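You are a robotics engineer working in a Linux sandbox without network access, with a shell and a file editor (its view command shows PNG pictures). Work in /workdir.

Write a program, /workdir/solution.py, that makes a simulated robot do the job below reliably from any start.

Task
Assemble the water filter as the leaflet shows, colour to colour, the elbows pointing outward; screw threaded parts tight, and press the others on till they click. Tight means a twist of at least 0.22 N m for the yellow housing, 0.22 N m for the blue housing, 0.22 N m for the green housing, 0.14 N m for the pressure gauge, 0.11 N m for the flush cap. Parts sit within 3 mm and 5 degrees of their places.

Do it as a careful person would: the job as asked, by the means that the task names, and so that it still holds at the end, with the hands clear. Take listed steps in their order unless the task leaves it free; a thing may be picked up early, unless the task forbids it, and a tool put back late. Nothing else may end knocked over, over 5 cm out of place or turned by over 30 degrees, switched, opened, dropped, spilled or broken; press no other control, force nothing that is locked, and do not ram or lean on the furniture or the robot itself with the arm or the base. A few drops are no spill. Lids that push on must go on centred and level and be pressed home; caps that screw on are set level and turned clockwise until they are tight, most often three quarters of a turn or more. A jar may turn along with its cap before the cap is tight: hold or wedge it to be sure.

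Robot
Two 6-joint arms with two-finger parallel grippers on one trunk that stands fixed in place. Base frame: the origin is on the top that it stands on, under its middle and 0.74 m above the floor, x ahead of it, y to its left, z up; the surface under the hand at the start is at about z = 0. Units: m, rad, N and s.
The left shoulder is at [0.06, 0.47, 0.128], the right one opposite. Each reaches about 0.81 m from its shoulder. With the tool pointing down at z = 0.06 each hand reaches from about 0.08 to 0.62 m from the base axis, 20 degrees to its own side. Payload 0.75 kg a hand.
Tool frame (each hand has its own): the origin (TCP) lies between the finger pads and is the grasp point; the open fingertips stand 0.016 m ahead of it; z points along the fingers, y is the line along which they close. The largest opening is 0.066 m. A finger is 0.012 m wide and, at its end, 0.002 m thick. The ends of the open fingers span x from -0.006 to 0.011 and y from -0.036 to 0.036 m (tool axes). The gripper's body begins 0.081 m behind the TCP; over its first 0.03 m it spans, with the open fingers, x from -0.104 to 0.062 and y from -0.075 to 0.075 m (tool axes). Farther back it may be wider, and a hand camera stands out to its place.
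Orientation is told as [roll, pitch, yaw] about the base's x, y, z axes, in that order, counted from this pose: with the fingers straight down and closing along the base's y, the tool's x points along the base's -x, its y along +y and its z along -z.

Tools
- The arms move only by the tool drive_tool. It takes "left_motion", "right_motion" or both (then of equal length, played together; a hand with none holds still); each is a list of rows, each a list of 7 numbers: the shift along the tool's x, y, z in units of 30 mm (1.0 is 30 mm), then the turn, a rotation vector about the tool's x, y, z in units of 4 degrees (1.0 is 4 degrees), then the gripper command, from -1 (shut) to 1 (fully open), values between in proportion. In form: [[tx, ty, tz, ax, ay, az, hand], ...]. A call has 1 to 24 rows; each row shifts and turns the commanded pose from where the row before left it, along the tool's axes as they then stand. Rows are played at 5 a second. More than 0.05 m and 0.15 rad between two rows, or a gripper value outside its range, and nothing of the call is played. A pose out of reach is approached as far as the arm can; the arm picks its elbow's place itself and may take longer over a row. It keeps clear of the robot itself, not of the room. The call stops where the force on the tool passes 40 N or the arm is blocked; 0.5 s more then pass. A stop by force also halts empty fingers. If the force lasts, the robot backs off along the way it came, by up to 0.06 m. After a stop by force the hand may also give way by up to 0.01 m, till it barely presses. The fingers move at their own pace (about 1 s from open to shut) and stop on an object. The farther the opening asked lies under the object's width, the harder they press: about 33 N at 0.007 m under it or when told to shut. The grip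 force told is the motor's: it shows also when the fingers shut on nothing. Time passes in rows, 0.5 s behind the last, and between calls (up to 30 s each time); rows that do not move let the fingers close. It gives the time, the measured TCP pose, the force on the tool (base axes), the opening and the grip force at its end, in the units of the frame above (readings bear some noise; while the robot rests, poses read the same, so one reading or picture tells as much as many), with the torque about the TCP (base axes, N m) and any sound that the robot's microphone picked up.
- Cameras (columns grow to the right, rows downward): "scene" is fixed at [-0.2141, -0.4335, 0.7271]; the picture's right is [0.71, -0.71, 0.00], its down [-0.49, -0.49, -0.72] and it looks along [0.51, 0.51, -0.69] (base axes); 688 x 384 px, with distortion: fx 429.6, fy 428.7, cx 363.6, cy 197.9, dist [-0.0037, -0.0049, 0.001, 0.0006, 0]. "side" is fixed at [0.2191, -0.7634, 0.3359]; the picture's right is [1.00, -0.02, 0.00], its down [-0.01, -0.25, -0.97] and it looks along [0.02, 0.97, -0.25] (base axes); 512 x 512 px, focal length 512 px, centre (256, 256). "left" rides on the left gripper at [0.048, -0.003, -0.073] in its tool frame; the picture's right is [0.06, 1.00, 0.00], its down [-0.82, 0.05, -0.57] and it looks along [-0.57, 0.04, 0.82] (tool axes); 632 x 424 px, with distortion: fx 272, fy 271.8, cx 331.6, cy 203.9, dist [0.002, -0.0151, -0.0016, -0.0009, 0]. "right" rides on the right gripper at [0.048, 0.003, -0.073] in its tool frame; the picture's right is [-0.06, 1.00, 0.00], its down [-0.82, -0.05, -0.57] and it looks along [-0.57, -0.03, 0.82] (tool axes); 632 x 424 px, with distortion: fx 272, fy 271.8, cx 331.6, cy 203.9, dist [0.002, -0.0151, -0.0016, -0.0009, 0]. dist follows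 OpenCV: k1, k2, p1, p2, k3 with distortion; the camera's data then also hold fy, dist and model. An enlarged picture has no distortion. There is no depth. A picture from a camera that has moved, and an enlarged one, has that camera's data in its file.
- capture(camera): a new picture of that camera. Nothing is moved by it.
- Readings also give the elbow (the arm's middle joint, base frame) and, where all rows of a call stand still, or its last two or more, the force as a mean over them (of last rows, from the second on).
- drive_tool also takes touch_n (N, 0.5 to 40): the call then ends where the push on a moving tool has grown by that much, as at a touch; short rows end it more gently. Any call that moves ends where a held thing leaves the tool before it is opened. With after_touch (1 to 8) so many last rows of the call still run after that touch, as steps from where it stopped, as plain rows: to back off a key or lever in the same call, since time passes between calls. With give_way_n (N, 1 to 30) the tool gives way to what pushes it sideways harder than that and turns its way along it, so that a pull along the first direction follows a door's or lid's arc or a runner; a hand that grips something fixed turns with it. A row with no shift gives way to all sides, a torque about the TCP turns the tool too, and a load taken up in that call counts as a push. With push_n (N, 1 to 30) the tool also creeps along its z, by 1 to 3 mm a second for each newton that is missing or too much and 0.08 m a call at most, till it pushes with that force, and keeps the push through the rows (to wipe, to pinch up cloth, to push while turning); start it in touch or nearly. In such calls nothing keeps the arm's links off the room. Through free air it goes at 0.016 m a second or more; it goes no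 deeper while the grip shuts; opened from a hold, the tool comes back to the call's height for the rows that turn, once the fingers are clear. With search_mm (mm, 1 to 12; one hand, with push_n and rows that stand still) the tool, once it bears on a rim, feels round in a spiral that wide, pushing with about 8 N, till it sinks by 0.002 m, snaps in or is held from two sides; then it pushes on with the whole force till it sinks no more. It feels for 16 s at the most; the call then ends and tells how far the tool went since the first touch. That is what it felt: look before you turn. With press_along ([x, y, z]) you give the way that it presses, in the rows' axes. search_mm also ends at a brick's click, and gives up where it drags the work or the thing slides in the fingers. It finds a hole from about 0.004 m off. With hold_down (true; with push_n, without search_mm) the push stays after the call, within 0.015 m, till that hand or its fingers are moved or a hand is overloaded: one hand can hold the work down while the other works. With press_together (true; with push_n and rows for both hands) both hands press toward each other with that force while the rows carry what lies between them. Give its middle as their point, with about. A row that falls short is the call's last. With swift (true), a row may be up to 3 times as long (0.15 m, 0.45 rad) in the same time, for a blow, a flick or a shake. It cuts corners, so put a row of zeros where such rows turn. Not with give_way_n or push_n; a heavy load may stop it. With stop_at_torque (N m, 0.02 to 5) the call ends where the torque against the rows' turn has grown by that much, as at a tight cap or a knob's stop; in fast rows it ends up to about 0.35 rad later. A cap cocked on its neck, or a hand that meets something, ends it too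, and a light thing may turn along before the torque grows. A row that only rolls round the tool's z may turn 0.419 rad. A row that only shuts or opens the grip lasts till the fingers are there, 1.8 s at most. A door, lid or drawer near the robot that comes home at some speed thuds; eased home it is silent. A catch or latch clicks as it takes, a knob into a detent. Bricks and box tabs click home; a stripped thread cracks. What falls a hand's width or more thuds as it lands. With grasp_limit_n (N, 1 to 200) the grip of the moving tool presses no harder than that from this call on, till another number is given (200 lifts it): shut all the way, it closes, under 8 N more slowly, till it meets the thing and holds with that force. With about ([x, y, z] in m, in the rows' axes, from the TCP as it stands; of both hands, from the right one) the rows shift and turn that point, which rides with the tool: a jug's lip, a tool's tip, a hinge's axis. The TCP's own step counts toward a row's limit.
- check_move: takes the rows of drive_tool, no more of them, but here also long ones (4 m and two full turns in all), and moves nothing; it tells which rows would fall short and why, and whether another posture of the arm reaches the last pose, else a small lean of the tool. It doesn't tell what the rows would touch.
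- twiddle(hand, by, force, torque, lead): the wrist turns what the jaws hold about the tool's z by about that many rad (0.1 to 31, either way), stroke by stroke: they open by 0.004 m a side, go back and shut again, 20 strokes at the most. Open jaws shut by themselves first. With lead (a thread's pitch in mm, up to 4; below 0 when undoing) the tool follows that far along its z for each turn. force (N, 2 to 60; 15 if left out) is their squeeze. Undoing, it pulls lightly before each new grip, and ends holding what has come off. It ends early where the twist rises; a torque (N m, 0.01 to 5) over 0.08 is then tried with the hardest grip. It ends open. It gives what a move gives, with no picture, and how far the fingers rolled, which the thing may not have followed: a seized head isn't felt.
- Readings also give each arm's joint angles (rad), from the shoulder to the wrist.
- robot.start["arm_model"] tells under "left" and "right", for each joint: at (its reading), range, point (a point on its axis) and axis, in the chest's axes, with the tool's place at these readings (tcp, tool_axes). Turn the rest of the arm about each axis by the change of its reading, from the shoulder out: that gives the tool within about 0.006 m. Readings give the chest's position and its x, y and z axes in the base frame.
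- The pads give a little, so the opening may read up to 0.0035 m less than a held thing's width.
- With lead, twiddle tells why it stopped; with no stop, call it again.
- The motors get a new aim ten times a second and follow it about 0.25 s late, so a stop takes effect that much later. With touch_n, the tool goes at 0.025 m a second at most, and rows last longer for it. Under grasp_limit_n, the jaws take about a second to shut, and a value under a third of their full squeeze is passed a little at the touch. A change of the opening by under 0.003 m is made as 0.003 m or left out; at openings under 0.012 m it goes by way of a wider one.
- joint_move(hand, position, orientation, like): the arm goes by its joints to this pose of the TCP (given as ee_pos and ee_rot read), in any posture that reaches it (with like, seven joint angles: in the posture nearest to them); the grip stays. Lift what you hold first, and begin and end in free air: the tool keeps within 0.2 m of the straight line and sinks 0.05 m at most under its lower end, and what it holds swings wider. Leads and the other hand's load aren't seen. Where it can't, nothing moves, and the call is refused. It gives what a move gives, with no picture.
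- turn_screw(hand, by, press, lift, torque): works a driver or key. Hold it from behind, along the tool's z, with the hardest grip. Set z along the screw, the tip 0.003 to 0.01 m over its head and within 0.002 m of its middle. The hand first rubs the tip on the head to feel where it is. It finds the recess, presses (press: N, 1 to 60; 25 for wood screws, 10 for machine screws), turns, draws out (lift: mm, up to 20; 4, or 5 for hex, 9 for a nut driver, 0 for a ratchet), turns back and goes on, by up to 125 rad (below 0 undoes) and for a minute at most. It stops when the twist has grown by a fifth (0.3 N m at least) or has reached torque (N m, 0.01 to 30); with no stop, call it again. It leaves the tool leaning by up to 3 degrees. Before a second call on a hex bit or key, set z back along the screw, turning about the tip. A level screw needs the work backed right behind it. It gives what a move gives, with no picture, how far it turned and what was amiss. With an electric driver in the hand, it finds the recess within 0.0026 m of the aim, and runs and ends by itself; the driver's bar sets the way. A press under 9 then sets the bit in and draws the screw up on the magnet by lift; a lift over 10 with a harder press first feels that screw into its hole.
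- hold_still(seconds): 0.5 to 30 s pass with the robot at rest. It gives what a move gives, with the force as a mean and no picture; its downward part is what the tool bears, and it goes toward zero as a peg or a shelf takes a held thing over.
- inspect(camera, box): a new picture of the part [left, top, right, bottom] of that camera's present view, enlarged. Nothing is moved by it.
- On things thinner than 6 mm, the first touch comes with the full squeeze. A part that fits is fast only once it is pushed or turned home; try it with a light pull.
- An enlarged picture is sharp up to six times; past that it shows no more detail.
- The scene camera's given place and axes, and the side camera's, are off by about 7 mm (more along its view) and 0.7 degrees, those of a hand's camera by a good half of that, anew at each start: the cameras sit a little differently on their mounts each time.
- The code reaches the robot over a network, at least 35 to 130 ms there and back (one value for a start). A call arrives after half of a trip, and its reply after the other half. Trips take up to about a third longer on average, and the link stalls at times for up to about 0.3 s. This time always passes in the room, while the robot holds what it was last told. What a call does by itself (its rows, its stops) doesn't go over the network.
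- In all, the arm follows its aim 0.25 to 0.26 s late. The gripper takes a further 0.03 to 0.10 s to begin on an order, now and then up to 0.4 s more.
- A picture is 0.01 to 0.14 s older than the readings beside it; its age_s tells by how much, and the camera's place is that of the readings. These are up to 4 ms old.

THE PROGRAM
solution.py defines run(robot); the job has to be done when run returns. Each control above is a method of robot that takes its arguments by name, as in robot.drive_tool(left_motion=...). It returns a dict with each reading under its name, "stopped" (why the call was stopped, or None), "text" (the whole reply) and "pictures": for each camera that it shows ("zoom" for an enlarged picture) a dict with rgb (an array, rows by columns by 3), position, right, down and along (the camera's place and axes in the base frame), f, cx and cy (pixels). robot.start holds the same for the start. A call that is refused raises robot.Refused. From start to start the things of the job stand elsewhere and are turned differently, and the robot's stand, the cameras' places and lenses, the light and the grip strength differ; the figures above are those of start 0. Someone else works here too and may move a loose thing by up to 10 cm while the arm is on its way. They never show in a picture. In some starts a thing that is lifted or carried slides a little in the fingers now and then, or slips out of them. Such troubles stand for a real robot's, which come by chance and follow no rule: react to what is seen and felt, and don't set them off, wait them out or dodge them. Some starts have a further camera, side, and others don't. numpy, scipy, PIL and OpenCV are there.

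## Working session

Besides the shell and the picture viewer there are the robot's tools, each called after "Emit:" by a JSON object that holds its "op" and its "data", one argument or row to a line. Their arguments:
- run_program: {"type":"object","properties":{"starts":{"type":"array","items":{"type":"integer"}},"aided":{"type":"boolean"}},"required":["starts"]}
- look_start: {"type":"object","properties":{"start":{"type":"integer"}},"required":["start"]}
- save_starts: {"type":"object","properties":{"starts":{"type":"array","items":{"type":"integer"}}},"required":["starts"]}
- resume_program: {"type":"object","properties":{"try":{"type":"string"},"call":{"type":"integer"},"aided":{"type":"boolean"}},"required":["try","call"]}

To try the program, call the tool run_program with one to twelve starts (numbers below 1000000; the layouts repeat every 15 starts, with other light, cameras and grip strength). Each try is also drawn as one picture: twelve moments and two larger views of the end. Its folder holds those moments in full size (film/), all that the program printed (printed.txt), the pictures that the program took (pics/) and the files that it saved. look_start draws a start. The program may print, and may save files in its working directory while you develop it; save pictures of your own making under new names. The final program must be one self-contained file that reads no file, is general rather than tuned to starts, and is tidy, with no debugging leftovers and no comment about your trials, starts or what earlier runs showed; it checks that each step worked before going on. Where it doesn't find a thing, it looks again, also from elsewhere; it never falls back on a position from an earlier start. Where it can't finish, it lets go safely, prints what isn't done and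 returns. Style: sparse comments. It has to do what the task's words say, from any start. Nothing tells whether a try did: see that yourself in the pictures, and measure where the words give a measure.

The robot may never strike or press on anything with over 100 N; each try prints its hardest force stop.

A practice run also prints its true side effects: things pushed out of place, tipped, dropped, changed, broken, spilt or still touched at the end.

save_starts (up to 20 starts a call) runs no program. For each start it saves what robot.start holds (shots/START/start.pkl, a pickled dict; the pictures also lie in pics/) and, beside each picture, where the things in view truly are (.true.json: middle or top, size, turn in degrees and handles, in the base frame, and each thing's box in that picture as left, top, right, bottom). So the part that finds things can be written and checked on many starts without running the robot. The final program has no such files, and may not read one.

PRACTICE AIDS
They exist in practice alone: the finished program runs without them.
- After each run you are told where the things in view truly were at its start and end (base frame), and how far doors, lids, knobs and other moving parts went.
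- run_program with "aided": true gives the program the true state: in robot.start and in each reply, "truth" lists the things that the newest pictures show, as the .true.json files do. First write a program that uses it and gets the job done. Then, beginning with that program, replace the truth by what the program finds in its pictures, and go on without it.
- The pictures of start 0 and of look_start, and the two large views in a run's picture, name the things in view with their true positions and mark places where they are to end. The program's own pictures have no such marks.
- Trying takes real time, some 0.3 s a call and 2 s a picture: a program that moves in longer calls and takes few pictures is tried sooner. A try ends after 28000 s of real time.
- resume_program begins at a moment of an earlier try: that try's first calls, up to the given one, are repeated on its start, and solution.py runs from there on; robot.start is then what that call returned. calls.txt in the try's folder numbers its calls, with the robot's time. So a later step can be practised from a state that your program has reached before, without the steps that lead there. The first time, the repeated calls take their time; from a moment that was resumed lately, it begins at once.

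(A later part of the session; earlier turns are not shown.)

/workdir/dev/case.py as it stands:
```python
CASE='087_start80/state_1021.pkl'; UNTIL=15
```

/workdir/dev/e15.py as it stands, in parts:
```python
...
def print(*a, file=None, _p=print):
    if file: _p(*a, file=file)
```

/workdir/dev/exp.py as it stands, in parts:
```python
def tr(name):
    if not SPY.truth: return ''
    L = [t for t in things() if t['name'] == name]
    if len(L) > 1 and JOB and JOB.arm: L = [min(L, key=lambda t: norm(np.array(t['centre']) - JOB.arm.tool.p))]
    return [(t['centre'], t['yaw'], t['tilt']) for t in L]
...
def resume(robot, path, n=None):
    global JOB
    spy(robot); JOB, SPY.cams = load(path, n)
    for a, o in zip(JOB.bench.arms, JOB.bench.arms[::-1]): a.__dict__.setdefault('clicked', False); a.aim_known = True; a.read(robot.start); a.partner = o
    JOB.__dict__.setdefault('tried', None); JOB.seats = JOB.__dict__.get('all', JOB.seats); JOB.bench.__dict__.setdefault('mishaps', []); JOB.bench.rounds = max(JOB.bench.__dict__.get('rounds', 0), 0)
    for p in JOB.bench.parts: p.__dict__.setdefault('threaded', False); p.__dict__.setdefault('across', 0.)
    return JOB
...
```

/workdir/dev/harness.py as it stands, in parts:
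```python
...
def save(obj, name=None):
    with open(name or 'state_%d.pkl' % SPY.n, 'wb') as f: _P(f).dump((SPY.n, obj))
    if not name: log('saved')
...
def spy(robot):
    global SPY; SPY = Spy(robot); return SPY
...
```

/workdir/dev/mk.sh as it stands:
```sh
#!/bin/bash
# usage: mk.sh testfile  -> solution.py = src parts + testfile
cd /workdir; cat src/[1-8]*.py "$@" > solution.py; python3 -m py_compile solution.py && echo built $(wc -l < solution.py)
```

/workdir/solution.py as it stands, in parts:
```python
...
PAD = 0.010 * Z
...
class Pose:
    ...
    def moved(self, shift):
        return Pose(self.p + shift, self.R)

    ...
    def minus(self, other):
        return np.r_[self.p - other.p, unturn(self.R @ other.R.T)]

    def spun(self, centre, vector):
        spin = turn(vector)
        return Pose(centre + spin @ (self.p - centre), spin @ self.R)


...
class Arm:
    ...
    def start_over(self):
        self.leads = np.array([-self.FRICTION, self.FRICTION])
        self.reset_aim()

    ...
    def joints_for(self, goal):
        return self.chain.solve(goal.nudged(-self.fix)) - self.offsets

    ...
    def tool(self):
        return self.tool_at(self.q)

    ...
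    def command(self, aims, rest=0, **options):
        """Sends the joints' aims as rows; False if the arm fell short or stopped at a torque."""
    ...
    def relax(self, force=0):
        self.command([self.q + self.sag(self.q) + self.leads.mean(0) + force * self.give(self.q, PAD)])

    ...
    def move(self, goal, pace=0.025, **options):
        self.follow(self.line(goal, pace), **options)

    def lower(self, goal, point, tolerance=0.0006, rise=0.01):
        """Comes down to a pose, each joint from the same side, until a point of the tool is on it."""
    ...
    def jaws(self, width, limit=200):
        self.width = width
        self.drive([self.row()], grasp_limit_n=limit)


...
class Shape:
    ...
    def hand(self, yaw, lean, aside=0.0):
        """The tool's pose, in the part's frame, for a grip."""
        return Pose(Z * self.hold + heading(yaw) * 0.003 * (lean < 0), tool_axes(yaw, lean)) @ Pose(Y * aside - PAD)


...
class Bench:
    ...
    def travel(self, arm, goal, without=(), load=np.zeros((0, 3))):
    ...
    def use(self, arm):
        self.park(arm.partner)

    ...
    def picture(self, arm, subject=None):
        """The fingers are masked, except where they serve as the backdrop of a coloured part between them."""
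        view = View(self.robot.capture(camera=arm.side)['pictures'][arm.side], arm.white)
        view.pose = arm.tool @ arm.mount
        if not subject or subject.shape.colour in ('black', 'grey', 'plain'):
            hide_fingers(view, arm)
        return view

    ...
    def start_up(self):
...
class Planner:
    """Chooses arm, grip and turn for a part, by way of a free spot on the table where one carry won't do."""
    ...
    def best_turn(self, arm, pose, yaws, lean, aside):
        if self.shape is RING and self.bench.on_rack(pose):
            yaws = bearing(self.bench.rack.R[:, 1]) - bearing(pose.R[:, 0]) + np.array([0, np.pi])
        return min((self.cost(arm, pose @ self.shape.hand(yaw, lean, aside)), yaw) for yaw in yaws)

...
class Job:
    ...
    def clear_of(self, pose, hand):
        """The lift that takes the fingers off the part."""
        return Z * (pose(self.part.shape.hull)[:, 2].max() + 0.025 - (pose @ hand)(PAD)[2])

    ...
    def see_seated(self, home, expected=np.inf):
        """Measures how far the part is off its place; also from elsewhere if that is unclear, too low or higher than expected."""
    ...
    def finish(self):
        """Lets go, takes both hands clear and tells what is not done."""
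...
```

Emit:
{"op": "run_program", "data": {
  "starts": [100,101,102,103,104,105,106,107,108,109,110,111],
  "aided": false
}}

```text
start 100: the program ran to its end; ended at 1673 s after 1109 calls; force stops 0; side effects: none; picture: runs/089_start100/film.png
truly, at the start (base frame, m): seal ring middle [0.433, 0.15, 0.029], turned -97.0 degrees; seal ring middle [0.422, 0.063, 0.029], turned -97.0 degrees; seal ring middle [0.412, -0.025, 0.029], turned -97.0 degrees; yellow cartridge middle [0.464, 0.27, 0.05], turned -82.0 degrees; yellow housing middle [0.452, -0.29, 0.063], turned -73.0 degrees; vent cap middle [0.131, -0.096, 0.009], turned -127.0 degrees; blue cartridge middle [0.412, 0.405, 0.05], turned -122.0 degrees; blue housing middle [0.411, -0.2, 0.063], turned -108.0 degrees; vent cap middle [0.287, -0.232, 0.009], turned -113.0 degrees; green cartridge middle [0.387, 0.237, 0.05], turned -90.0 degrees; green housing middle [0.306, -0.173, 0.063], turned -83.0 degrees; vent cap middle [0.128, -0.303, 0.009], turned -87.0 degrees; orange elbow middle [0.32, 0.239, 0.019], turned -176.0 degrees; teal elbow middle [0.318, 0.344, 0.019], turned -19.0 degrees; tap grip middle [0.158, 0.273, 0.015], turned -27.0 degrees; pressure gauge middle [0.232, 0.326, 0.016], turned -91.0 degrees
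truly, at the end (base frame, m): seal ring middle [0.311, 0.132, 0.038], turned -140.0 degrees; seal ring middle [0.312, 0.039, 0.038], turned -155.0 degrees; seal ring middle [0.312, -0.051, 0.038], turned -27.0 degrees; yellow cartridge middle [0.312, 0.132, 0.086], turned -110.0 degrees; yellow housing middle [0.312, 0.132, 0.103], turned 145.0 degrees; vent cap middle [0.312, 0.132, 0.165], turned -97.0 degrees; blue cartridge middle [0.312, 0.04, 0.086], turned -165.0 degrees; blue housing middle [0.312, 0.04, 0.103], turned 97.0 degrees; vent cap middle [0.312, 0.04, 0.165], turned -98.0 degrees; green cartridge middle [0.312, -0.052, 0.086], turned -147.0 degrees; green housing middle [0.312, -0.052, 0.103], turned 82.0 degrees; vent cap middle [0.312, -0.052, 0.165], turned -88.0 degrees; orange elbow middle [0.24, 0.17, 0.055], turned -88.0 degrees; teal elbow middle [0.24, -0.09, 0.055], turned -91.0 degrees; tap grip middle [0.24, 0.102, 0.051], turned 91.0 degrees; pressure gauge middle [0.24, 0.04, 0.052], turned -6.0 degrees
flush cap: the hand was stopped
The filter is assembled.

start 101: the program ran to its end; ended at 1584 s after 1031 calls; force stops 0; side effects: none; picture: runs/089_start101/film.png
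truly, at the start (base frame, m): seal ring middle [0.417, 0.123, 0.029], turned -76.0 degrees; seal ring middle [0.438, 0.037, 0.029], turned -76.0 degrees; seal ring middle [0.459, -0.048, 0.029], turned -76.0 degrees; yellow cartridge middle [0.504, 0.203, 0.05], turned -103.0 degrees; yellow housing middle [0.51, -0.256, 0.063], turned -69.0 degrees; vent cap middle [0.297, -0.182, 0.009], turned -77.0 degrees; blue cartridge middle [0.48, 0.348, 0.05], turned -106.0 degrees; blue housing middle [0.463, -0.146, 0.063], turned -63.0 degrees; vent cap middle [0.289, -0.236, 0.009], turned -114.0 degrees; green cartridge middle [0.444, 0.224, 0.05], turned -72.0 degrees; green housing middle [0.37, -0.222, 0.063], turned -118.0 degrees; vent cap middle [0.204, -0.166, 0.009], turned -70.0 degrees; orange elbow middle [0.357, 0.248, 0.019], turned -151.0 degrees; teal elbow middle [0.376, 0.367, 0.019], turned 9.0 degrees; tap grip middle [0.218, 0.286, 0.015], turned -31.0 degrees; pressure gauge middle [0.111, 0.269, 0.016], turned -75.0 degrees
truly, at the end (base frame, m): seal ring middle [0.313, 0.132, 0.038], turned -140.0 degrees; seal ring middle [0.311, 0.04, 0.038], turned -152.0 degrees; seal ring middle [0.312, -0.052, 0.038], turned -31.0 degrees; yellow cartridge middle [0.312, 0.132, 0.086], turned -134.0 degrees; yellow housing middle [0.312, 0.132, 0.103], turned 153.0 degrees; vent cap middle [0.312, 0.132, 0.165], turned -18.0 degrees; blue cartridge middle [0.312, 0.04, 0.086], turned -151.0 degrees; blue housing middle [0.312, 0.04, 0.103], turned 162.0 degrees; vent cap middle [0.311, -0.052, 0.165], turned -99.0 degrees; green cartridge middle [0.311, -0.052, 0.086], turned -146.0 degrees; green housing middle [0.311, -0.052, 0.103], turned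 60.0 degrees; vent cap middle [0.312, 0.04, 0.165], turned -67.0 degrees; orange elbow middle [0.24, 0.17, 0.055], turned -89.0 degrees; teal elbow middle [0.239, -0.09, 0.055], turned -90.0 degrees; tap grip middle [0.24, 0.102, 0.051], turned 91.0 degrees; pressure gauge middle [0.24, 0.04, 0.052], turned 42.0 degrees
The filter is assembled.

start 102: the program ran to its end; ended at 2087 s after 1226 calls; force stops 0; side effects: none; picture: runs/089_start102/film.png
truly, at the start (base frame, m): seal ring middle [0.407, 0.108, 0.029], turned -84.0 degrees; seal ring middle [0.416, 0.02, 0.029], turned -84.0 degrees; seal ring middle [0.425, -0.068, 0.029], turned -84.0 degrees; yellow cartridge middle [0.387, 0.294, 0.05], turned -90.0 degrees; yellow housing middle [0.501, -0.281, 0.063], turned -108.0 degrees; vent cap middle [0.113, -0.05, 0.009], turned -96.0 degrees; blue cartridge middle [0.45, 0.347, 0.05], turned -78.0 degrees; blue housing middle [0.409, -0.157, 0.063], turned -79.0 degrees; vent cap middle [0.199, -0.168, 0.009], turned -110.0 degrees; green cartridge middle [0.442, 0.234, 0.05], turned -120.0 degrees; green housing middle [0.31, -0.216, 0.063], turned -112.0 degrees; vent cap middle [0.148, -0.158, 0.009], turned -81.0 degrees; orange elbow middle [0.264, 0.307, 0.019], turned -178.0 degrees; teal elbow middle [0.301, 0.383, 0.019], turned -7.0 degrees; tap grip middle [0.32, 0.244, 0.015], turned 16.0 degrees; pressure gauge middle [0.141, 0.196, 0.016], turned -112.0 degrees
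truly, at the end (base frame, m): seal ring middle [0.312, 0.132, 0.038], turned -145.0 degrees; seal ring middle [0.312, 0.04, 0.038], turned -155.0 degrees; seal ring middle [0.31, -0.051, 0.038], turned -40.0 degrees; yellow cartridge middle [0.312, 0.132, 0.086], turned -89.0 degrees; yellow housing middle [0.312, 0.132, 0.103], turned 120.0 degrees; vent cap middle [0.312, 0.132, 0.165], turned -65.0 degrees; blue cartridge middle [0.311, 0.04, 0.087], turned -118.0 degrees; blue housing middle [0.311, 0.04, 0.103], turned 105.0 degrees; vent cap middle [0.311, 0.04, 0.165], turned -128.0 degrees; green cartridge middle [0.31, -0.051, 0.086], turned 180.0 degrees; green housing middle [0.31, -0.051, 0.103], turned 50.0 degrees; vent cap middle [0.31, -0.051, 0.165], turned -96.0 degrees; orange elbow middle [0.24, 0.171, 0.055], turned -90.0 degrees; teal elbow middle [0.238, -0.089, 0.055], turned -91.0 degrees; tap grip middle [0.24, 0.103, 0.051], turned 90.0 degrees; pressure gauge middle [0.239, 0.041, 0.052], turned 6.0 degrees
yellow housing: the hand was stopped
yellow housing: the hand was stopped
The filter is assembled.

start 103: the program ran to its end; ended at 1694 s after 1024 calls; force stops 0; side effects: none; picture: runs/089_start103/film.png
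truly, at the start (base frame, m): seal ring middle [0.421, 0.099, 0.029], turned -82.0 degrees; seal ring middle [0.434, 0.012, 0.029], turned -82.0 degrees; seal ring middle [0.446, -0.075, 0.029], turned -82.0 degrees; yellow cartridge middle [0.333, 0.393, 0.05], turned -97.0 degrees; yellow housing middle [0.548, -0.145, 0.063], turned -52.0 degrees; vent cap middle [0.138, -0.09, 0.009], turned -77.0 degrees; blue cartridge middle [0.261, 0.336, 0.05], turned -122.0 degrees; blue housing middle [0.42, -0.178, 0.063], turned -98.0 degrees; vent cap middle [0.146, -0.15, 0.009], turned -59.0 degrees; green cartridge middle [0.401, 0.24, 0.05], turned -76.0 degrees; green housing middle [0.332, -0.225, 0.063], turned -98.0 degrees; vent cap middle [0.318, -0.16, 0.009], turned -101.0 degrees; orange elbow middle [0.415, 0.172, 0.019], turned -161.0 degrees; teal elbow middle [0.398, 0.335, 0.019], turned 6.0 degrees; tap grip middle [0.161, 0.165, 0.015], turned 12.0 degrees; pressure gauge middle [0.124, 0.26, 0.016], turned -73.0 degrees
truly, at the end (base frame, m): seal ring middle [0.312, 0.133, 0.038], turned -141.0 degrees; seal ring middle [0.311, 0.039, 0.038], turned -155.0 degrees; seal ring middle [0.311, -0.052, 0.038], turned -32.0 degrees; yellow cartridge middle [0.312, 0.132, 0.086], turned -157.0 degrees; yellow housing middle [0.312, 0.132, 0.103], turned -167.0 degrees; vent cap middle [0.312, 0.132, 0.165], turned -48.0 degrees; blue cartridge middle [0.312, 0.04, 0.086], turned -151.0 degrees; blue housing middle [0.312, 0.04, 0.103], turned 126.0 degrees; vent cap middle [0.311, -0.052, 0.165], turned -75.0 degrees; green cartridge middle [0.311, -0.052, 0.086], turned -135.0 degrees; green housing middle [0.311, -0.052, 0.103], turned 66.0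 degrees; vent cap middle [0.312, 0.04, 0.165], turned -87.0 degrees; orange elbow middle [0.24, 0.17, 0.055], turned -91.0 degrees; teal elbow middle [0.239, -0.09, 0.055], turned -91.0 degrees; tap grip middle [0.24, 0.102, 0.051], turned 91.0 degrees; pressure gauge middle [0.24, 0.04, 0.052], turned 43.0 degrees
The filter is assembled.

start 104: the program ran to its end; ended at 1662 s after 1002 calls; force stops 0; side effects: none; picture: runs/089_start104/film.png
truly, at the start (base frame, m): seal ring middle [0.419, 0.086, 0.029], turned -90.0 degrees; seal ring middle [0.42, -0.002, 0.029], turned -90.0 degrees; seal ring middle [0.42, -0.09, 0.029], turned -90.0 degrees; yellow cartridge middle [0.377, 0.339, 0.05], turned -108.0 degrees; yellow housing middle [0.512, -0.228, 0.063], turned -119.0 degrees; vent cap middle [0.141, -0.097, 0.009], turned -60.0 degrees; blue cartridge middle [0.425, 0.394, 0.05], turned -87.0 degrees; blue housing middle [0.424, -0.222, 0.063], turned -87.0 degrees; vent cap middle [0.195, -0.162, 0.009], turned -107.0 degrees; green cartridge middle [0.385, 0.244, 0.05], turned -113.0 degrees; green housing middle [0.338, -0.213, 0.063], turned -110.0 degrees; vent cap middle [0.139, -0.183, 0.009], turned -110.0 degrees; orange elbow middle [0.295, 0.265, 0.019], turned 170.0 degrees; teal elbow middle [0.447, 0.26, 0.019], turned -8.0 degrees; tap grip middle [0.125, 0.131, 0.015], turned -15.0 degrees; pressure gauge middle [0.219, 0.32, 0.016], turned -112.0 degrees
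truly, at the end (base frame, m): seal ring middle [0.311, 0.131, 0.038], turned -143.0 degrees; seal ring middle [0.311, 0.04, 0.038], turned -27.0 degrees; seal ring middle [0.311, -0.052, 0.038], turned -34.0 degrees; yellow cartridge middle [0.312, 0.132, 0.086], turned 160.0 degrees; yellow housing middle [0.312, 0.132, 0.103], turned 128.0 degrees; vent cap middle [0.312, 0.132, 0.165], turned -34.0 degrees; blue cartridge middle [0.311, 0.04, 0.086], turned -134.0 degrees; blue housing middle [0.311, 0.04, 0.103], turned 78.0 degrees; vent cap middle [0.311, 0.04, 0.165], turned -108.0 degrees; green cartridge middle [0.311, -0.052, 0.086], turned -174.0 degrees; green housing middle [0.311, -0.052, 0.103], turned 53.0 degrees; vent cap middle [0.311, -0.052, 0.165], turned -127.0 degrees; orange elbow middle [0.24, 0.17, 0.055], turned -90.0 degrees; teal elbow middle [0.239, -0.09, 0.055], turned -91.0 degrees; tap grip middle [0.24, 0.102, 0.051], turned 88.0 degrees; pressure gauge middle [0.239, 0.04, 0.052], turned -19.0 degrees
The filter is assembled.

start 105: the program ran to its end; ended at 1535 s after 1060 calls; force stops 0; side effects: none; picture: runs/089_start105/film.png
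truly, at the start (base frame, m): seal ring middle [0.322, 0.096, 0.029], turned -92.0 degrees; seal ring middle [0.318, 0.008, 0.029], turned -92.0 degrees; seal ring middle [0.315, -0.08, 0.029], turned -92.0 degrees; yellow cartridge middle [0.307, 0.317, 0.05], turned -81.0 degrees; yellow housing middle [0.441, -0.24, 0.063], turned -72.0 degrees; vent cap middle [0.102, -0.147, 0.009], turned -88.0 degrees; blue cartridge middle [0.285, 0.393, 0.05], turned -59.0 degrees; blue housing middle [0.333, -0.197, 0.063], turned -58.0 degrees; vent cap middle [0.169, -0.155, 0.009], turned -122.0 degrees; green cartridge middle [0.348, 0.255, 0.05], turned -99.0 degrees; green housing middle [0.239, -0.239, 0.063], turned -88.0 degrees; vent cap middle [0.109, -0.245, 0.009], turned -108.0 degrees; orange elbow middle [0.29, 0.249, 0.019], turned -155.0 degrees; teal elbow middle [0.128, 0.314, 0.019], turned 6.0 degrees; tap grip middle [0.189, 0.277, 0.015], turned -37.0 degrees; pressure gauge middle [0.04, 0.329, 0.016], turned -70.0 degrees
truly, at the end (base frame, m): seal ring middle [0.213, 0.132, 0.038], turned -154.0 degrees; seal ring middle [0.212, 0.039, 0.038], turned -172.0 degrees; seal ring middle [0.212, -0.052, 0.038], turned -21.0 degrees; yellow cartridge middle [0.212, 0.132, 0.087], turned -97.0 degrees; yellow housing middle [0.212, 0.132, 0.103], turned -50.0 degrees; vent cap middle [0.212, 0.04, 0.165], turned -104.0 degrees; blue cartridge middle [0.212, 0.04, 0.086], turned -120.0 degrees; blue housing middle [0.212, 0.04, 0.103], turned 115.0 degrees; vent cap middle [0.212, 0.132, 0.165], turned -136.0 degrees; green cartridge middle [0.212, -0.052, 0.086], turned -130.0 degrees; green housing middle [0.212, -0.052, 0.103], turned 74.0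 degrees; vent cap middle [0.212, -0.052, 0.165], turned -110.0 degrees; orange elbow middle [0.14, 0.17, 0.055], turned -88.0 degrees; teal elbow middle [0.14, -0.09, 0.055], turned -90.0 degrees; tap grip middle [0.14, 0.102, 0.051], turned 89.0 degrees; pressure gauge middle [0.14, 0.04, 0.052], turned -117.0 degrees
The filter is assembled.

start 106: the program ran to its end; ended at 1540 s after 984 calls; force stops 0; side effects: none; picture: runs/089_start106/film.png
truly, at the start (base frame, m): seal ring middle [0.421, 0.106, 0.029], turned -91.0 degrees; seal ring middle [0.42, 0.018, 0.029], turned -91.0 degrees; seal ring middle [0.418, -0.07, 0.029], turned -91.0 degrees; yellow cartridge middle [0.438, 0.328, 0.05], turned -97.0 degrees; yellow housing middle [0.426, -0.273, 0.063], turned -107.0 degrees; vent cap middle [0.155, -0.08, 0.009], turned -75.0 degrees; blue cartridge middle [0.344, 0.391, 0.05], turned -95.0 degrees; blue housing middle [0.437, -0.164, 0.063], turned -84.0 degrees; vent cap middle [0.148, -0.19, 0.009], turned -118.0 degrees; green cartridge middle [0.448, 0.265, 0.05], turned -92.0 degrees; green housing middle [0.318, -0.204, 0.063], turned -99.0 degrees; vent cap middle [0.189, -0.236, 0.009], turned -116.0 degrees; orange elbow middle [0.354, 0.271, 0.019], turned 154.0 degrees; teal elbow middle [0.318, 0.33, 0.019], turned -18.0 degrees; tap grip middle [0.153, 0.207, 0.015], turned -31.0 degrees; pressure gauge middle [0.202, 0.346, 0.016], turned -88.0 degrees
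truly, at the end (base frame, m): seal ring middle [0.312, 0.133, 0.038], turned -140.0 degrees; seal ring middle [0.312, 0.041, 0.038], turned -154.0 degrees; seal ring middle [0.312, -0.051, 0.038], turned -36.0 degrees; yellow cartridge middle [0.312, 0.133, 0.086], turned -80.0 degrees; yellow housing middle [0.312, 0.133, 0.103], turned 125.0 degrees; vent cap middle [0.312, 0.133, 0.165], turned -58.0 degrees; blue cartridge middle [0.312, 0.041, 0.086], turned -139.0 degrees; blue housing middle [0.312, 0.041, 0.103], turned 113.0 degrees; vent cap middle [0.312, 0.041, 0.165], turned -134.0 degrees; green cartridge middle [0.312, -0.051, 0.086], turned -166.0 degrees; green housing middle [0.312, -0.051, 0.103], turned 62.0 degrees; vent cap middle [0.312, -0.051, 0.165], turned -116.0 degrees; orange elbow middle [0.24, 0.171, 0.055], turned -90.0 degrees; teal elbow middle [0.24, -0.089, 0.055], turned -91.0 degrees; tap grip middle [0.24, 0.103, 0.051], turned 91.0 degrees; pressure gauge middle [0.24, 0.041, 0.052], turned 30.0 degrees
The filter is assembled.

start 107: the program ran to its end; ended at 1541 s after 946 calls; force stops 0; side effects: none; picture: runs/089_start107/film.png
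truly, at the start (base frame, m): seal ring middle [0.428, 0.116, 0.029], turned -91.0 degrees; seal ring middle [0.426, 0.028, 0.029], turned -91.0 degrees; seal ring middle [0.425, -0.06, 0.029], turned -91.0 degrees; yellow cartridge middle [0.397, 0.316, 0.05], turned -78.0 degrees; yellow housing middle [0.453, -0.302, 0.063], turned -56.0 degrees; vent cap middle [0.216, -0.155, 0.009], turned -74.0 degrees; blue cartridge middle [0.488, 0.315, 0.05], turned -90.0 degrees; blue housing middle [0.408, -0.178, 0.063], turned -106.0 degrees; vent cap middle [0.164, -0.188, 0.009], turned -54.0 degrees; green cartridge middle [0.471, 0.259, 0.05], turned -76.0 degrees; green housing middle [0.31, -0.196, 0.063], turned -79.0 degrees; vent cap middle [0.295, -0.311, 0.009], turned -70.0 degrees; orange elbow middle [0.406, 0.228, 0.019], turned 157.0 degrees; teal elbow middle [0.312, 0.316, 0.019], turned 3.0 degrees; tap grip middle [0.228, 0.239, 0.015], turned -12.0 degrees; pressure gauge middle [0.146, 0.249, 0.016], turned -79.0 degrees
truly, at the end (base frame, m): seal ring middle [0.312, 0.133, 0.038], turned -139.0 degrees; seal ring middle [0.311, 0.041, 0.038], turned -151.0 degrees; seal ring middle [0.311, -0.051, 0.038], turned -35.0 degrees; yellow cartridge middle [0.312, 0.132, 0.086], turned -108.0 degrees; yellow housing middle [0.312, 0.132, 0.103], turned -170.0 degrees; vent cap middle [0.312, 0.132, 0.165], turned -44.0 degrees; blue cartridge middle [0.312, 0.04, 0.086], turned -45.0 degrees; blue housing middle [0.312, 0.04, 0.103], turned 120.0 degrees; vent cap middle [0.312, 0.04, 0.165], turned -69.0 degrees; green cartridge middle [0.312, -0.052, 0.086], turned -137.0 degrees; green housing middle [0.312, -0.052, 0.103], turned 85.0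 degrees; vent cap middle [0.312, -0.052, 0.165], turned -55.0 degrees; orange elbow middle [0.24, 0.17, 0.055], turned -88.0 degrees; teal elbow middle [0.24, -0.09, 0.055], turned -91.0 degrees; tap grip middle [0.24, 0.102, 0.051], turned 92.0 degrees; pressure gauge middle [0.24, 0.04, 0.052], turned 37.0 degrees
The filter is assembled.

start 108: the program ran to its end; ended at 1637 s after 1002 calls; force stops 0; side effects: none; picture: runs/089_start108/film.png
truly, at the start (base frame, m): seal ring middle [0.407, 0.071, 0.029], turned -89.0 degrees; seal ring middle [0.409, -0.017, 0.029], turned -89.0 degrees; seal ring middle [0.41, -0.105, 0.029], turned -89.0 degrees; yellow cartridge middle [0.378, 0.265, 0.05], turned -91.0 degrees; yellow housing middle [0.448, -0.307, 0.063], turned -109.0 degrees; vent cap middle [0.196, -0.171, 0.009], turned -98.0 degrees; blue cartridge middle [0.511, 0.38, 0.05], turned -69.0 degrees; blue housing middle [0.409, -0.188, 0.063], turned -98.0 degrees; vent cap middle [0.153, -0.207, 0.009], turned -81.0 degrees; green cartridge middle [0.411, 0.198, 0.05], turned -87.0 degrees; green housing middle [0.309, -0.214, 0.063], turned -106.0 degrees; vent cap middle [0.15, -0.283, 0.009], turned -118.0 degrees; orange elbow middle [0.418, 0.143, 0.019], turned 178.0 degrees; teal elbow middle [0.313, 0.256, 0.019], turned -33.0 degrees; tap grip middle [0.227, 0.265, 0.015], turned 19.0 degrees; pressure gauge middle [0.158, 0.226, 0.016], turned -91.0 degrees
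truly, at the end (base frame, m): seal ring middle [0.312, 0.133, 0.038], turned -138.0 degrees; seal ring middle [0.311, 0.04, 0.038], turned -23.0 degrees; seal ring middle [0.311, -0.052, 0.038], turned -37.0 degrees; yellow cartridge middle [0.312, 0.132, 0.087], turned -116.0 degrees; yellow housing middle [0.312, 0.132, 0.103], turned 137.0 degrees; vent cap middle [0.312, 0.132, 0.165], turned -72.0 degrees; blue cartridge middle [0.312, 0.04, 0.086], turned -114.0 degrees; blue housing middle [0.312, 0.04, 0.103], turned 128.0 degrees; vent cap middle [0.312, 0.04, 0.165], turned -96.0 degrees; green cartridge middle [0.311, -0.052, 0.086], turned -147.0 degrees; green housing middle [0.311, -0.052, 0.103], turned 59.0 degrees; vent cap middle [0.311, -0.052, 0.165], turned -117.0 degrees; orange elbow middle [0.24, 0.171, 0.055], turned -88.0 degrees; teal elbow middle [0.24, -0.089, 0.055], turned -89.0 degrees; tap grip middle [0.24, 0.103, 0.051], turned 91.0 degrees; pressure gauge middle [0.24, 0.041, 0.052], turned 30.0 degrees
The filter is assembled.

start 109: the program ran to its end; ended at 1522 s after 969 calls; force stops 0; side effects: none; picture: runs/089_start109/film.png
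truly, at the start (base frame, m): seal ring middle [0.445, 0.124, 0.029], turned -93.0 degrees; seal ring middle [0.44, 0.036, 0.029], turned -93.0 degrees; seal ring middle [0.436, -0.052, 0.029], turned -93.0 degrees; yellow cartridge middle [0.516, 0.308, 0.05], turned -56.0 degrees; yellow housing middle [0.413, -0.29, 0.063], turned -59.0 degrees; vent cap middle [0.178, -0.155, 0.009], turned -88.0 degrees; blue cartridge middle [0.382, 0.419, 0.05], turned -112.0 degrees; blue housing middle [0.435, -0.158, 0.063], turned -64.0 degrees; vent cap middle [0.207, -0.216, 0.009], turned -75.0 degrees; green cartridge middle [0.403, 0.246, 0.05], turned -118.0 degrees; green housing middle [0.311, -0.192, 0.063], turned -85.0 degrees; vent cap middle [0.149, -0.273, 0.009], turned -57.0 degrees; orange elbow middle [0.337, 0.238, 0.019], turned 174.0 degrees; teal elbow middle [0.273, 0.341, 0.019], turned -7.0 degrees; tap grip middle [0.209, 0.29, 0.015], turned 27.0 degrees; pressure gauge middle [0.144, 0.337, 0.016], turned -117.0 degrees
truly, at the end (base frame, m): seal ring middle [0.313, 0.132, 0.038], turned -143.0 degrees; seal ring middle [0.312, 0.04, 0.038], turned -155.0 degrees; seal ring middle [0.311, -0.052, 0.038], turned -35.0 degrees; yellow cartridge middle [0.312, 0.132, 0.086], turned -87.0 degrees; yellow housing middle [0.312, 0.132, 0.103], turned 158.0 degrees; vent cap middle [0.312, 0.132, 0.165], turned -72.0 degrees; blue cartridge middle [0.312, 0.04, 0.086], turned -173.0 degrees; blue housing middle [0.312, 0.04, 0.103], turned 140.0 degrees; vent cap middle [0.312, 0.04, 0.165], turned -75.0 degrees; green cartridge middle [0.312, -0.052, 0.086], turned -176.0 degrees; green housing middle [0.312, -0.052, 0.103], turned 78.0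 degrees; vent cap middle [0.312, -0.052, 0.165], turned -57.0 degrees; orange elbow middle [0.24, 0.17, 0.055], turned -90.0 degrees; teal elbow middle [0.239, -0.09, 0.055], turned -91.0 degrees; tap grip middle [0.24, 0.102, 0.051], turned 89.0 degrees; pressure gauge middle [0.24, 0.04, 0.052], turned -169.0 degrees
The filter is assembled.

start 110: the program ran to its end; ended at 1619 s after 1005 calls; force stops 0; side effects: none; picture: runs/089_start110/film.png
truly, at the start (base frame, m): seal ring middle [0.415, 0.117, 0.029], turned -88.0 degrees; seal ring middle [0.417, 0.029, 0.029], turned -88.0 degrees; seal ring middle [0.42, -0.059, 0.029], turned -88.0 degrees; yellow cartridge middle [0.425, 0.337, 0.05], turned -86.0 degrees; yellow housing middle [0.499, -0.182, 0.063], turned -95.0 degrees; vent cap middle [0.139, -0.113, 0.009], turned -117.0 degrees; blue cartridge middle [0.31, 0.397, 0.05], turned -74.0 degrees; blue housing middle [0.41, -0.219, 0.063], turned -107.0 degrees; vent cap middle [0.324, -0.239, 0.009], turned -59.0 degrees; green cartridge middle [0.421, 0.244, 0.05], turned -66.0 degrees; green housing middle [0.313, -0.175, 0.063], turned -112.0 degrees; vent cap middle [0.181, -0.253, 0.009], turned -55.0 degrees; orange elbow middle [0.316, 0.299, 0.019], turned -176.0 degrees; teal elbow middle [0.199, 0.328, 0.019], turned 18.0 degrees; tap grip middle [0.344, 0.241, 0.015], turned 7.0 degrees; pressure gauge middle [0.158, 0.221, 0.016], turned -63.0 degrees
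truly, at the end (base frame, m): seal ring middle [0.311, 0.132, 0.038], turned -156.0 degrees; seal ring middle [0.312, 0.042, 0.038], turned -154.0 degrees; seal ring middle [0.312, -0.051, 0.038], turned -23.0 degrees; yellow cartridge middle [0.311, 0.133, 0.087], turned -130.0 degrees; yellow housing middle [0.311, 0.133, 0.103], turned 137.0 degrees; vent cap middle [0.311, 0.133, 0.165], turned -86.0 degrees; blue cartridge middle [0.311, 0.041, 0.086], turned -117.0 degrees; blue housing middle [0.311, 0.041, 0.103], turned 113.0 degrees; vent cap middle [0.311, 0.041, 0.165], turned -44.0 degrees; green cartridge middle [0.312, -0.051, 0.086], turned -140.0 degrees; green housing middle [0.312, -0.051, 0.103], turned -30.0 degrees; vent cap middle [0.312, -0.051, 0.165], turned -55.0 degrees; orange elbow middle [0.239, 0.171, 0.055], turned -89.0 degrees; teal elbow middle [0.239, -0.089, 0.055], turned -91.0 degrees; tap grip middle [0.239, 0.103, 0.051], turned 91.0 degrees; pressure gauge middle [0.239, 0.041, 0.052], turned 54.0 degrees
teal elbow: it is not where it was
The filter is assembled.

start 111: the program ran to its end; ended at 1705 s after 1077 calls; force stops 0; side effects: none; picture: runs/089_start111/film.png
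truly, at the start (base frame, m): seal ring middle [0.422, 0.154, 0.029], turned -77.0 degrees; seal ring middle [0.442, 0.068, 0.029], turned -77.0 degrees; seal ring middle [0.461, -0.018, 0.029], turned -77.0 degrees; yellow cartridge middle [0.403, 0.361, 0.05], turned -109.0 degrees; yellow housing middle [0.545, -0.158, 0.063], turned -74.0 degrees; vent cap middle [0.154, -0.083, 0.009], turned -65.0 degrees; blue cartridge middle [0.264, 0.342, 0.05], turned -124.0 degrees; blue housing middle [0.454, -0.214, 0.063], turned -113.0 degrees; vent cap middle [0.368, -0.246, 0.009], turned -98.0 degrees; green cartridge middle [0.484, 0.233, 0.05], turned -83.0 degrees; green housing middle [0.337, -0.183, 0.063], turned -62.0 degrees; vent cap middle [0.24, -0.167, 0.009], turned -70.0 degrees; orange elbow middle [0.307, 0.28, 0.019], turned -157.0 degrees; teal elbow middle [0.413, 0.257, 0.019], turned 25.0 degrees; tap grip middle [0.16, 0.16, 0.015], turned 11.0 degrees; pressure gauge middle [0.131, 0.238, 0.016], turned -120.0 degrees
truly, at the end (base frame, m): seal ring middle [0.312, 0.132, 0.038], turned -140.0 degrees; seal ring middle [0.313, 0.04, 0.038], turned -155.0 degrees; seal ring middle [0.31, -0.051, 0.038], turned -25.0 degrees; yellow cartridge middle [0.312, 0.132, 0.086], turned -155.0 degrees; yellow housing middle [0.312, 0.132, 0.103], turned 157.0 degrees; vent cap middle [0.312, 0.132, 0.165], turned -49.0 degrees; blue cartridge middle [0.312, 0.04, 0.086], turned -155.0 degrees; blue housing middle [0.312, 0.04, 0.103], turned 113.0 degrees; vent cap middle [0.311, -0.052, 0.165], turned -67.0 degrees; green cartridge middle [0.311, -0.052, 0.086], turned -158.0 degrees; green housing middle [0.311, -0.052, 0.103], turned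 102.0 degrees; vent cap middle [0.312, 0.04, 0.165], turned -69.0 degrees; orange elbow middle [0.24, 0.17, 0.055], turned -90.0 degrees; teal elbow middle [0.239, -0.09, 0.055], turned -90.0 degrees; tap grip middle [0.24, 0.102, 0.051], turned 90.0 degrees; pressure gauge middle [0.24, 0.04, 0.052], turned -3.0 degrees
orange elbow: it is not where it was
The filter is assembled.
```

```bash
cd /workdir; md5sum solution.py; ls runs/089_start100; ls runs/089_start100/pics | tail -4; head -3 runs/089_start100/calls.txt; grep -hvE "^[0-9]+ +[0-9.]+ s [a-z_]+$" runs/089_start10[02]/calls.txt | sed -E 's/^[0-9]+ +[0-9.]+ s //' | sort | uniq -c | head
python3 - <<'E'
import cv2,glob,numpy as np
ims=[]
for s in range(100,112):
    f=sorted(glob.glob(f'runs/089_start{s}/pics/*.png'),key=lambda p:int(p.split('/')[-1].split('_')[0]))[-1]
    im=cv2.imread(f)[0:300,60:600].copy(); cv2.putText(im,f'{s} '+f.split('/')[-1],(4,16),0,.55,(0,255,0),2); ims.append(im)
cv2.imwrite('pics/ends089.png',np.vstack([np.hstack(ims[i:i+3]) for i in range(0,12,3)]))
E
```

```text
0415f2c453ce6536735f09cdfb7a7f1b  solution.py
calls.txt
film
film.png
pics
printed.txt
solution.py
912_left.json
912_left.png
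914_left.json
914_left.png
1 0.8 s joint_move
2 1.6 s joint_move
3 2.5 s drive_tool
```

View /workdir/pics/ends089.png

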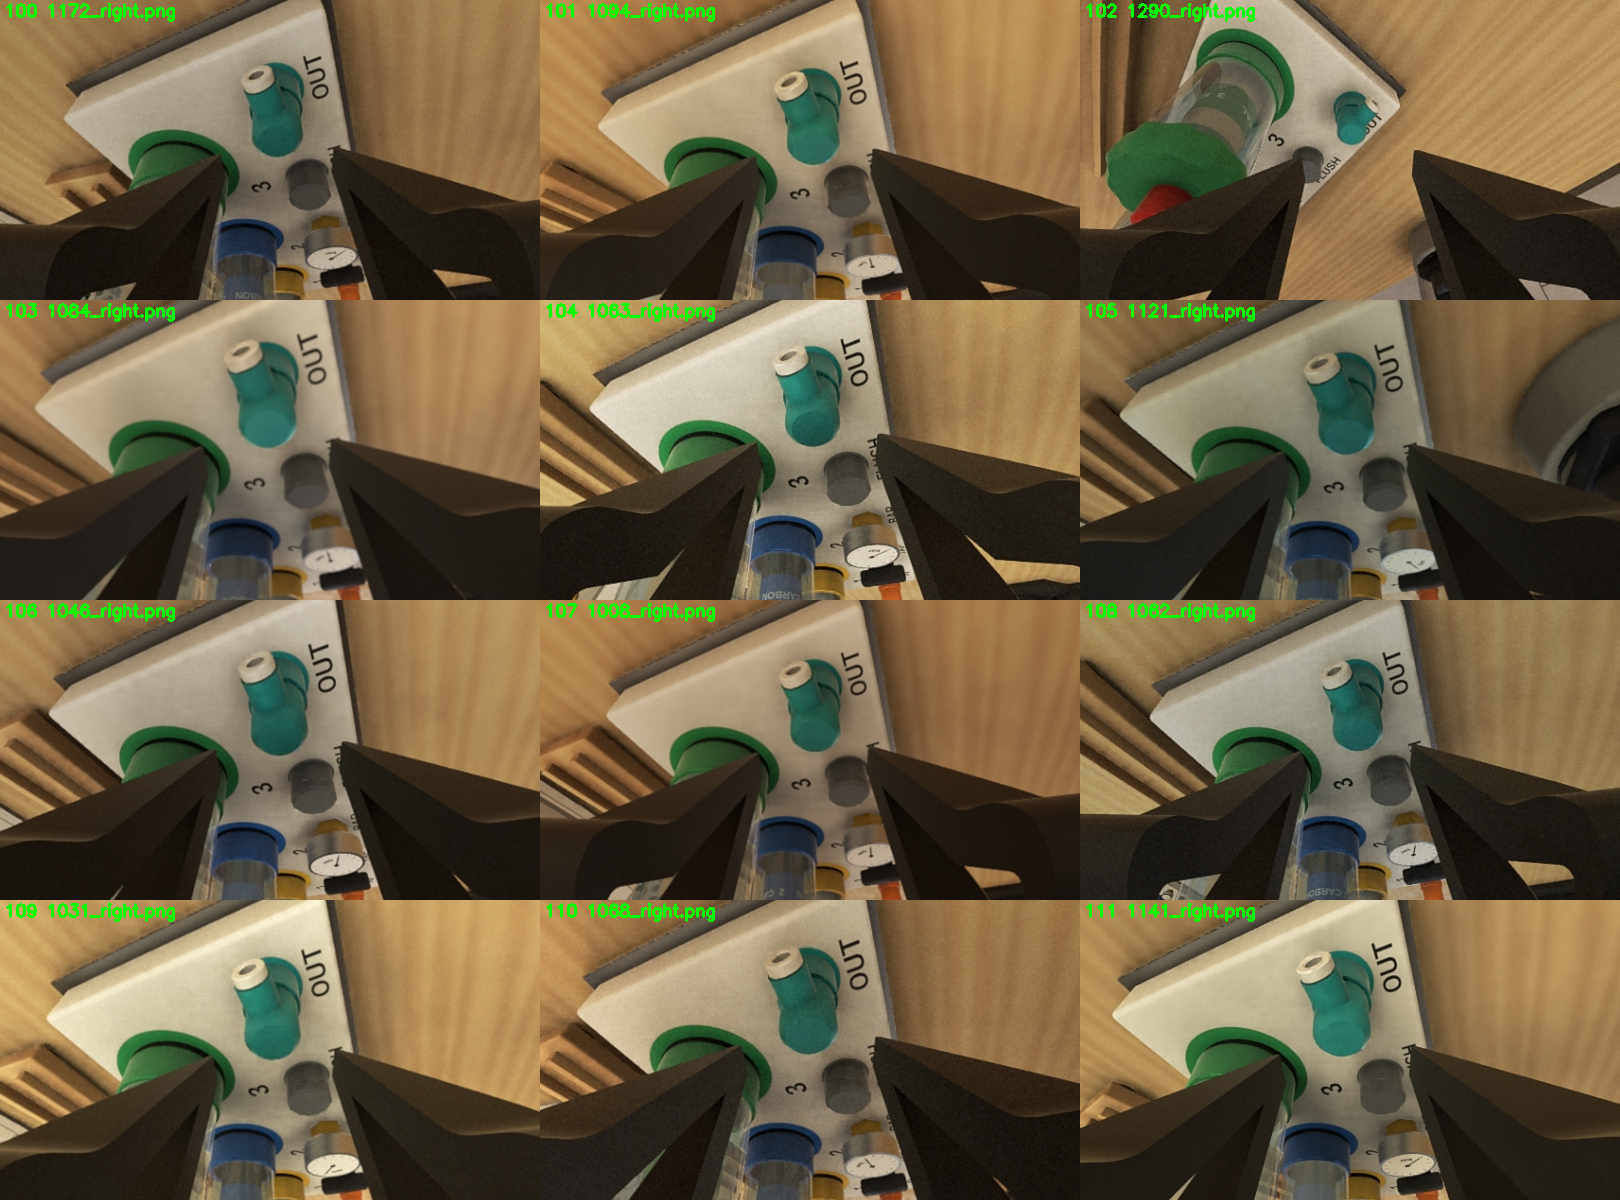

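```bash
cd /workdir; cp solution.py dev/clean_089.py; cat > dev/e16.py <<'E'
def run(robot):
    global JOB
    JOB = Job(spy(robot)); JOB.bench.start_up(); save((JOB, None), 'calib.pkl')
E
cat > dev/e17.py <<'E'
def run(robot):
    job = resume(robot, CASE); b = job.bench; b.surveyed = True
    for a in b.arms: a.width = a.opening; a.start_over()
    for seat, part in zip(job.seats, b.parts): part.pose, part.seat, seat.part = b.manifold @ seat.local, seat, part
    for seat in job.seats:
        if not seat.twist: continue
        part = job.part = seat.part; home = part.pose; pl = Planner(b, part)
        (c, yaw), arm, lean = min(((pl.best_turn(a, home, pl.YAWS, l, 0), a, l) for a in b.arms for l in (0, .15, .3)), key=lambda s: s[0][0] + (s[2] / part.shape.ease) ** 2)
        job.arm = arm; b.use(arm); hand = part.shape.hand(yaw, lean); arm.width = part.opening
        b.travel(arm, (home @ hand).moved(job.clear_of(home, hand) + Z * .01)); off = job.see_seated(home); before = tr(part.name)
        arm.lower(home @ hand, PAD, 0.001); arm.jaws(0); arm.relax()
        start, lead, t0, out = arm.tool, arm.aim - arm.q, arm.twist, []
        for angle in np.arange(1, 16) * 0.008:
            arm.command([arm.joints_for(start.spun(home.p, -Z * angle)) + lead], rest=3)
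            out.append('%.2f/%.1f' % (arm.twist, -np.degrees(arm.tool.minus(start)[5])))
            if arm.twist > seat.twist + 0.1: break
        arm.relax(); arm.jaws(part.opening); arm.move(arm.tool.moved(job.clear_of(home, hand) + Z * .01), 0.012); b.picture(arm); part.pose = home
        print(part.name, 'off mm', np.round(off[:3] * 1000, 1), 'Nm/deg', ' '.join(out), before, tr(part.name))
    job.part = None; job.finish()
E
dev/mk.sh dev/harness.py dev/exp.py dev/e16.py
```

```text
built 2072
```

Emit:
{"op": "run_program", "data": {
  "starts": [105,109,110],
  "aided": true
}}

```text
start 105: the program ran to its end; ended at 54 s after 38 calls; force stops 0; side effects: none; picture: runs/090_start105/film.png
truly, at the start (base frame, m): seal ring middle [0.322, 0.096, 0.029], turned -92.0 degrees; seal ring middle [0.318, 0.008, 0.029], turned -92.0 degrees; seal ring middle [0.315, -0.08, 0.029], turned -92.0 degrees; yellow cartridge middle [0.307, 0.317, 0.05], turned -81.0 degrees; yellow housing middle [0.441, -0.24, 0.063], turned -72.0 degrees; vent cap middle [0.102, -0.147, 0.009], turned -88.0 degrees; blue cartridge middle [0.285, 0.393, 0.05], turned -59.0 degrees; blue housing middle [0.333, -0.197, 0.063], turned -58.0 degrees; vent cap middle [0.169, -0.155, 0.009], turned -122.0 degrees; green cartridge middle [0.348, 0.255, 0.05], turned -99.0 degrees; green housing middle [0.239, -0.239, 0.063], turned -88.0 degrees; vent cap middle [0.109, -0.245, 0.009], turned -108.0 degrees; orange elbow middle [0.29, 0.249, 0.019], turned -155.0 degrees; teal elbow middle [0.128, 0.314, 0.019], turned 6.0 degrees; tap grip middle [0.189, 0.277, 0.015], turned -37.0 degrees; pressure gauge middle [0.04, 0.329, 0.016], turned -70.0 degrees
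truly, at the end (base frame, m): seal ring middle [0.322, 0.096, 0.029], turned -92.0 degrees; seal ring middle [0.318, 0.008, 0.029], turned -92.0 degrees; seal ring middle [0.315, -0.08, 0.029], turned -92.0 degrees; yellow cartridge middle [0.307, 0.317, 0.05], turned -81.0 degrees; yellow housing middle [0.441, -0.24, 0.063], turned -72.0 degrees; vent cap middle [0.102, -0.147, 0.009], turned -88.0 degrees; blue cartridge middle [0.285, 0.393, 0.05], turned -59.0 degrees; blue housing middle [0.333, -0.197, 0.063], turned -58.0 degrees; vent cap middle [0.169, -0.155, 0.009], turned -122.0 degrees; green cartridge middle [0.348, 0.255, 0.05], turned -99.0 degrees; green housing middle [0.239, -0.239, 0.063], turned -88.0 degrees; vent cap middle [0.109, -0.245, 0.009], turned -108.0 degrees; orange elbow middle [0.29, 0.249, 0.019], turned -155.0 degrees; teal elbow middle [0.128, 0.314, 0.019], turned 6.0 degrees; tap grip middle [0.189, 0.277, 0.015], turned -37.0 degrees; pressure gauge middle [0.04, 0.329, 0.016], turned -70.0 degrees

start 109: the program ran to its end; ended at 54 s after 37 calls; force stops 0; side effects: none; picture: runs/090_start109/film.png
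truly, at the start (base frame, m): seal ring middle [0.445, 0.124, 0.029], turned -93.0 degrees; seal ring middle [0.44, 0.036, 0.029], turned -93.0 degrees; seal ring middle [0.436, -0.052, 0.029], turned -93.0 degrees; yellow cartridge middle [0.516, 0.308, 0.05], turned -56.0 degrees; yellow housing middle [0.413, -0.29, 0.063], turned -59.0 degrees; vent cap middle [0.178, -0.155, 0.009], turned -88.0 degrees; blue cartridge middle [0.382, 0.419, 0.05], turned -112.0 degrees; blue housing middle [0.435, -0.158, 0.063], turned -64.0 degrees; vent cap middle [0.207, -0.216, 0.009], turned -75.0 degrees; green cartridge middle [0.403, 0.246, 0.05], turned -118.0 degrees; green housing middle [0.311, -0.192, 0.063], turned -85.0 degrees; vent cap middle [0.149, -0.273, 0.009], turned -57.0 degrees; orange elbow middle [0.337, 0.238, 0.019], turned 174.0 degrees; teal elbow middle [0.273, 0.341, 0.019], turned -7.0 degrees; tap grip middle [0.209, 0.29, 0.015], turned 27.0 degrees; pressure gauge middle [0.144, 0.337, 0.016], turned -117.0 degrees
truly, at the end (base frame, m): seal ring middle [0.445, 0.124, 0.029], turned -93.0 degrees; seal ring middle [0.44, 0.036, 0.029], turned -93.0 degrees; seal ring middle [0.436, -0.052, 0.029], turned -93.0 degrees; yellow cartridge middle [0.516, 0.308, 0.05], turned -56.0 degrees; yellow housing middle [0.413, -0.29, 0.063], turned -59.0 degrees; vent cap middle [0.178, -0.155, 0.009], turned -88.0 degrees; blue cartridge middle [0.382, 0.419, 0.05], turned -112.0 degrees; blue housing middle [0.435, -0.158, 0.063], turned -64.0 degrees; vent cap middle [0.207, -0.216, 0.009], turned -75.0 degrees; green cartridge middle [0.403, 0.246, 0.05], turned -118.0 degrees; green housing middle [0.311, -0.192, 0.063], turned -85.0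 degrees; vent cap middle [0.149, -0.273, 0.009], turned -57.0 degrees; orange elbow middle [0.337, 0.238, 0.019], turned 174.0 degrees; teal elbow middle [0.273, 0.341, 0.019], turned -7.0 degrees; tap grip middle [0.209, 0.29, 0.015], turned 27.0 degrees; pressure gauge middle [0.144, 0.337, 0.016], turned -117.0 degrees

start 110: the program ran to its end; ended at 53 s after 36 calls; force stops 0; side effects: none; picture: runs/090_start110/film.png
truly, at the start (base frame, m): seal ring middle [0.415, 0.117, 0.029], turned -88.0 degrees; seal ring middle [0.417, 0.029, 0.029], turned -88.0 degrees; seal ring middle [0.42, -0.059, 0.029], turned -88.0 degrees; yellow cartridge middle [0.425, 0.337, 0.05], turned -86.0 degrees; yellow housing middle [0.499, -0.182, 0.063], turned -95.0 degrees; vent cap middle [0.139, -0.113, 0.009], turned -117.0 degrees; blue cartridge middle [0.31, 0.397, 0.05], turned -74.0 degrees; blue housing middle [0.41, -0.219, 0.063], turned -107.0 degrees; vent cap middle [0.324, -0.239, 0.009], turned -59.0 degrees; green cartridge middle [0.421, 0.244, 0.05], turned -66.0 degrees; green housing middle [0.313, -0.175, 0.063], turned -112.0 degrees; vent cap middle [0.181, -0.253, 0.009], turned -55.0 degrees; orange elbow middle [0.316, 0.299, 0.019], turned -176.0 degrees; teal elbow middle [0.199, 0.328, 0.019], turned 18.0 degrees; tap grip middle [0.344, 0.241, 0.015], turned 7.0 degrees; pressure gauge middle [0.158, 0.221, 0.016], turned -63.0 degrees
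truly, at the end (base frame, m): seal ring middle [0.415, 0.117, 0.029], turned -88.0 degrees; seal ring middle [0.417, 0.029, 0.029], turned -88.0 degrees; seal ring middle [0.42, -0.059, 0.029], turned -88.0 degrees; yellow cartridge middle [0.425, 0.337, 0.05], turned -86.0 degrees; yellow housing middle [0.499, -0.182, 0.063], turned -95.0 degrees; vent cap middle [0.139, -0.113, 0.009], turned -117.0 degrees; blue cartridge middle [0.31, 0.397, 0.05], turned -74.0 degrees; blue housing middle [0.41, -0.219, 0.063], turned -107.0 degrees; vent cap middle [0.324, -0.239, 0.009], turned -59.0 degrees; green cartridge middle [0.421, 0.244, 0.05], turned -66.0 degrees; green housing middle [0.313, -0.175, 0.063], turned -112.0 degrees; vent cap middle [0.181, -0.253, 0.009], turned -55.0 degrees; orange elbow middle [0.316, 0.299, 0.019], turned -176.0 degrees; teal elbow middle [0.199, 0.328, 0.019], turned 18.0 degrees; tap grip middle [0.344, 0.241, 0.015], turned 7.0 degrees; pressure gauge middle [0.158, 0.221, 0.016], turned -63.0 degrees
```

```bash
cd /workdir; echo "CASE='090_start110/calib.pkl'" > dev/case.py; dev/mk.sh dev/harness.py dev/exp.py dev/case.py dev/e17.py
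```

```text
built 2089
```

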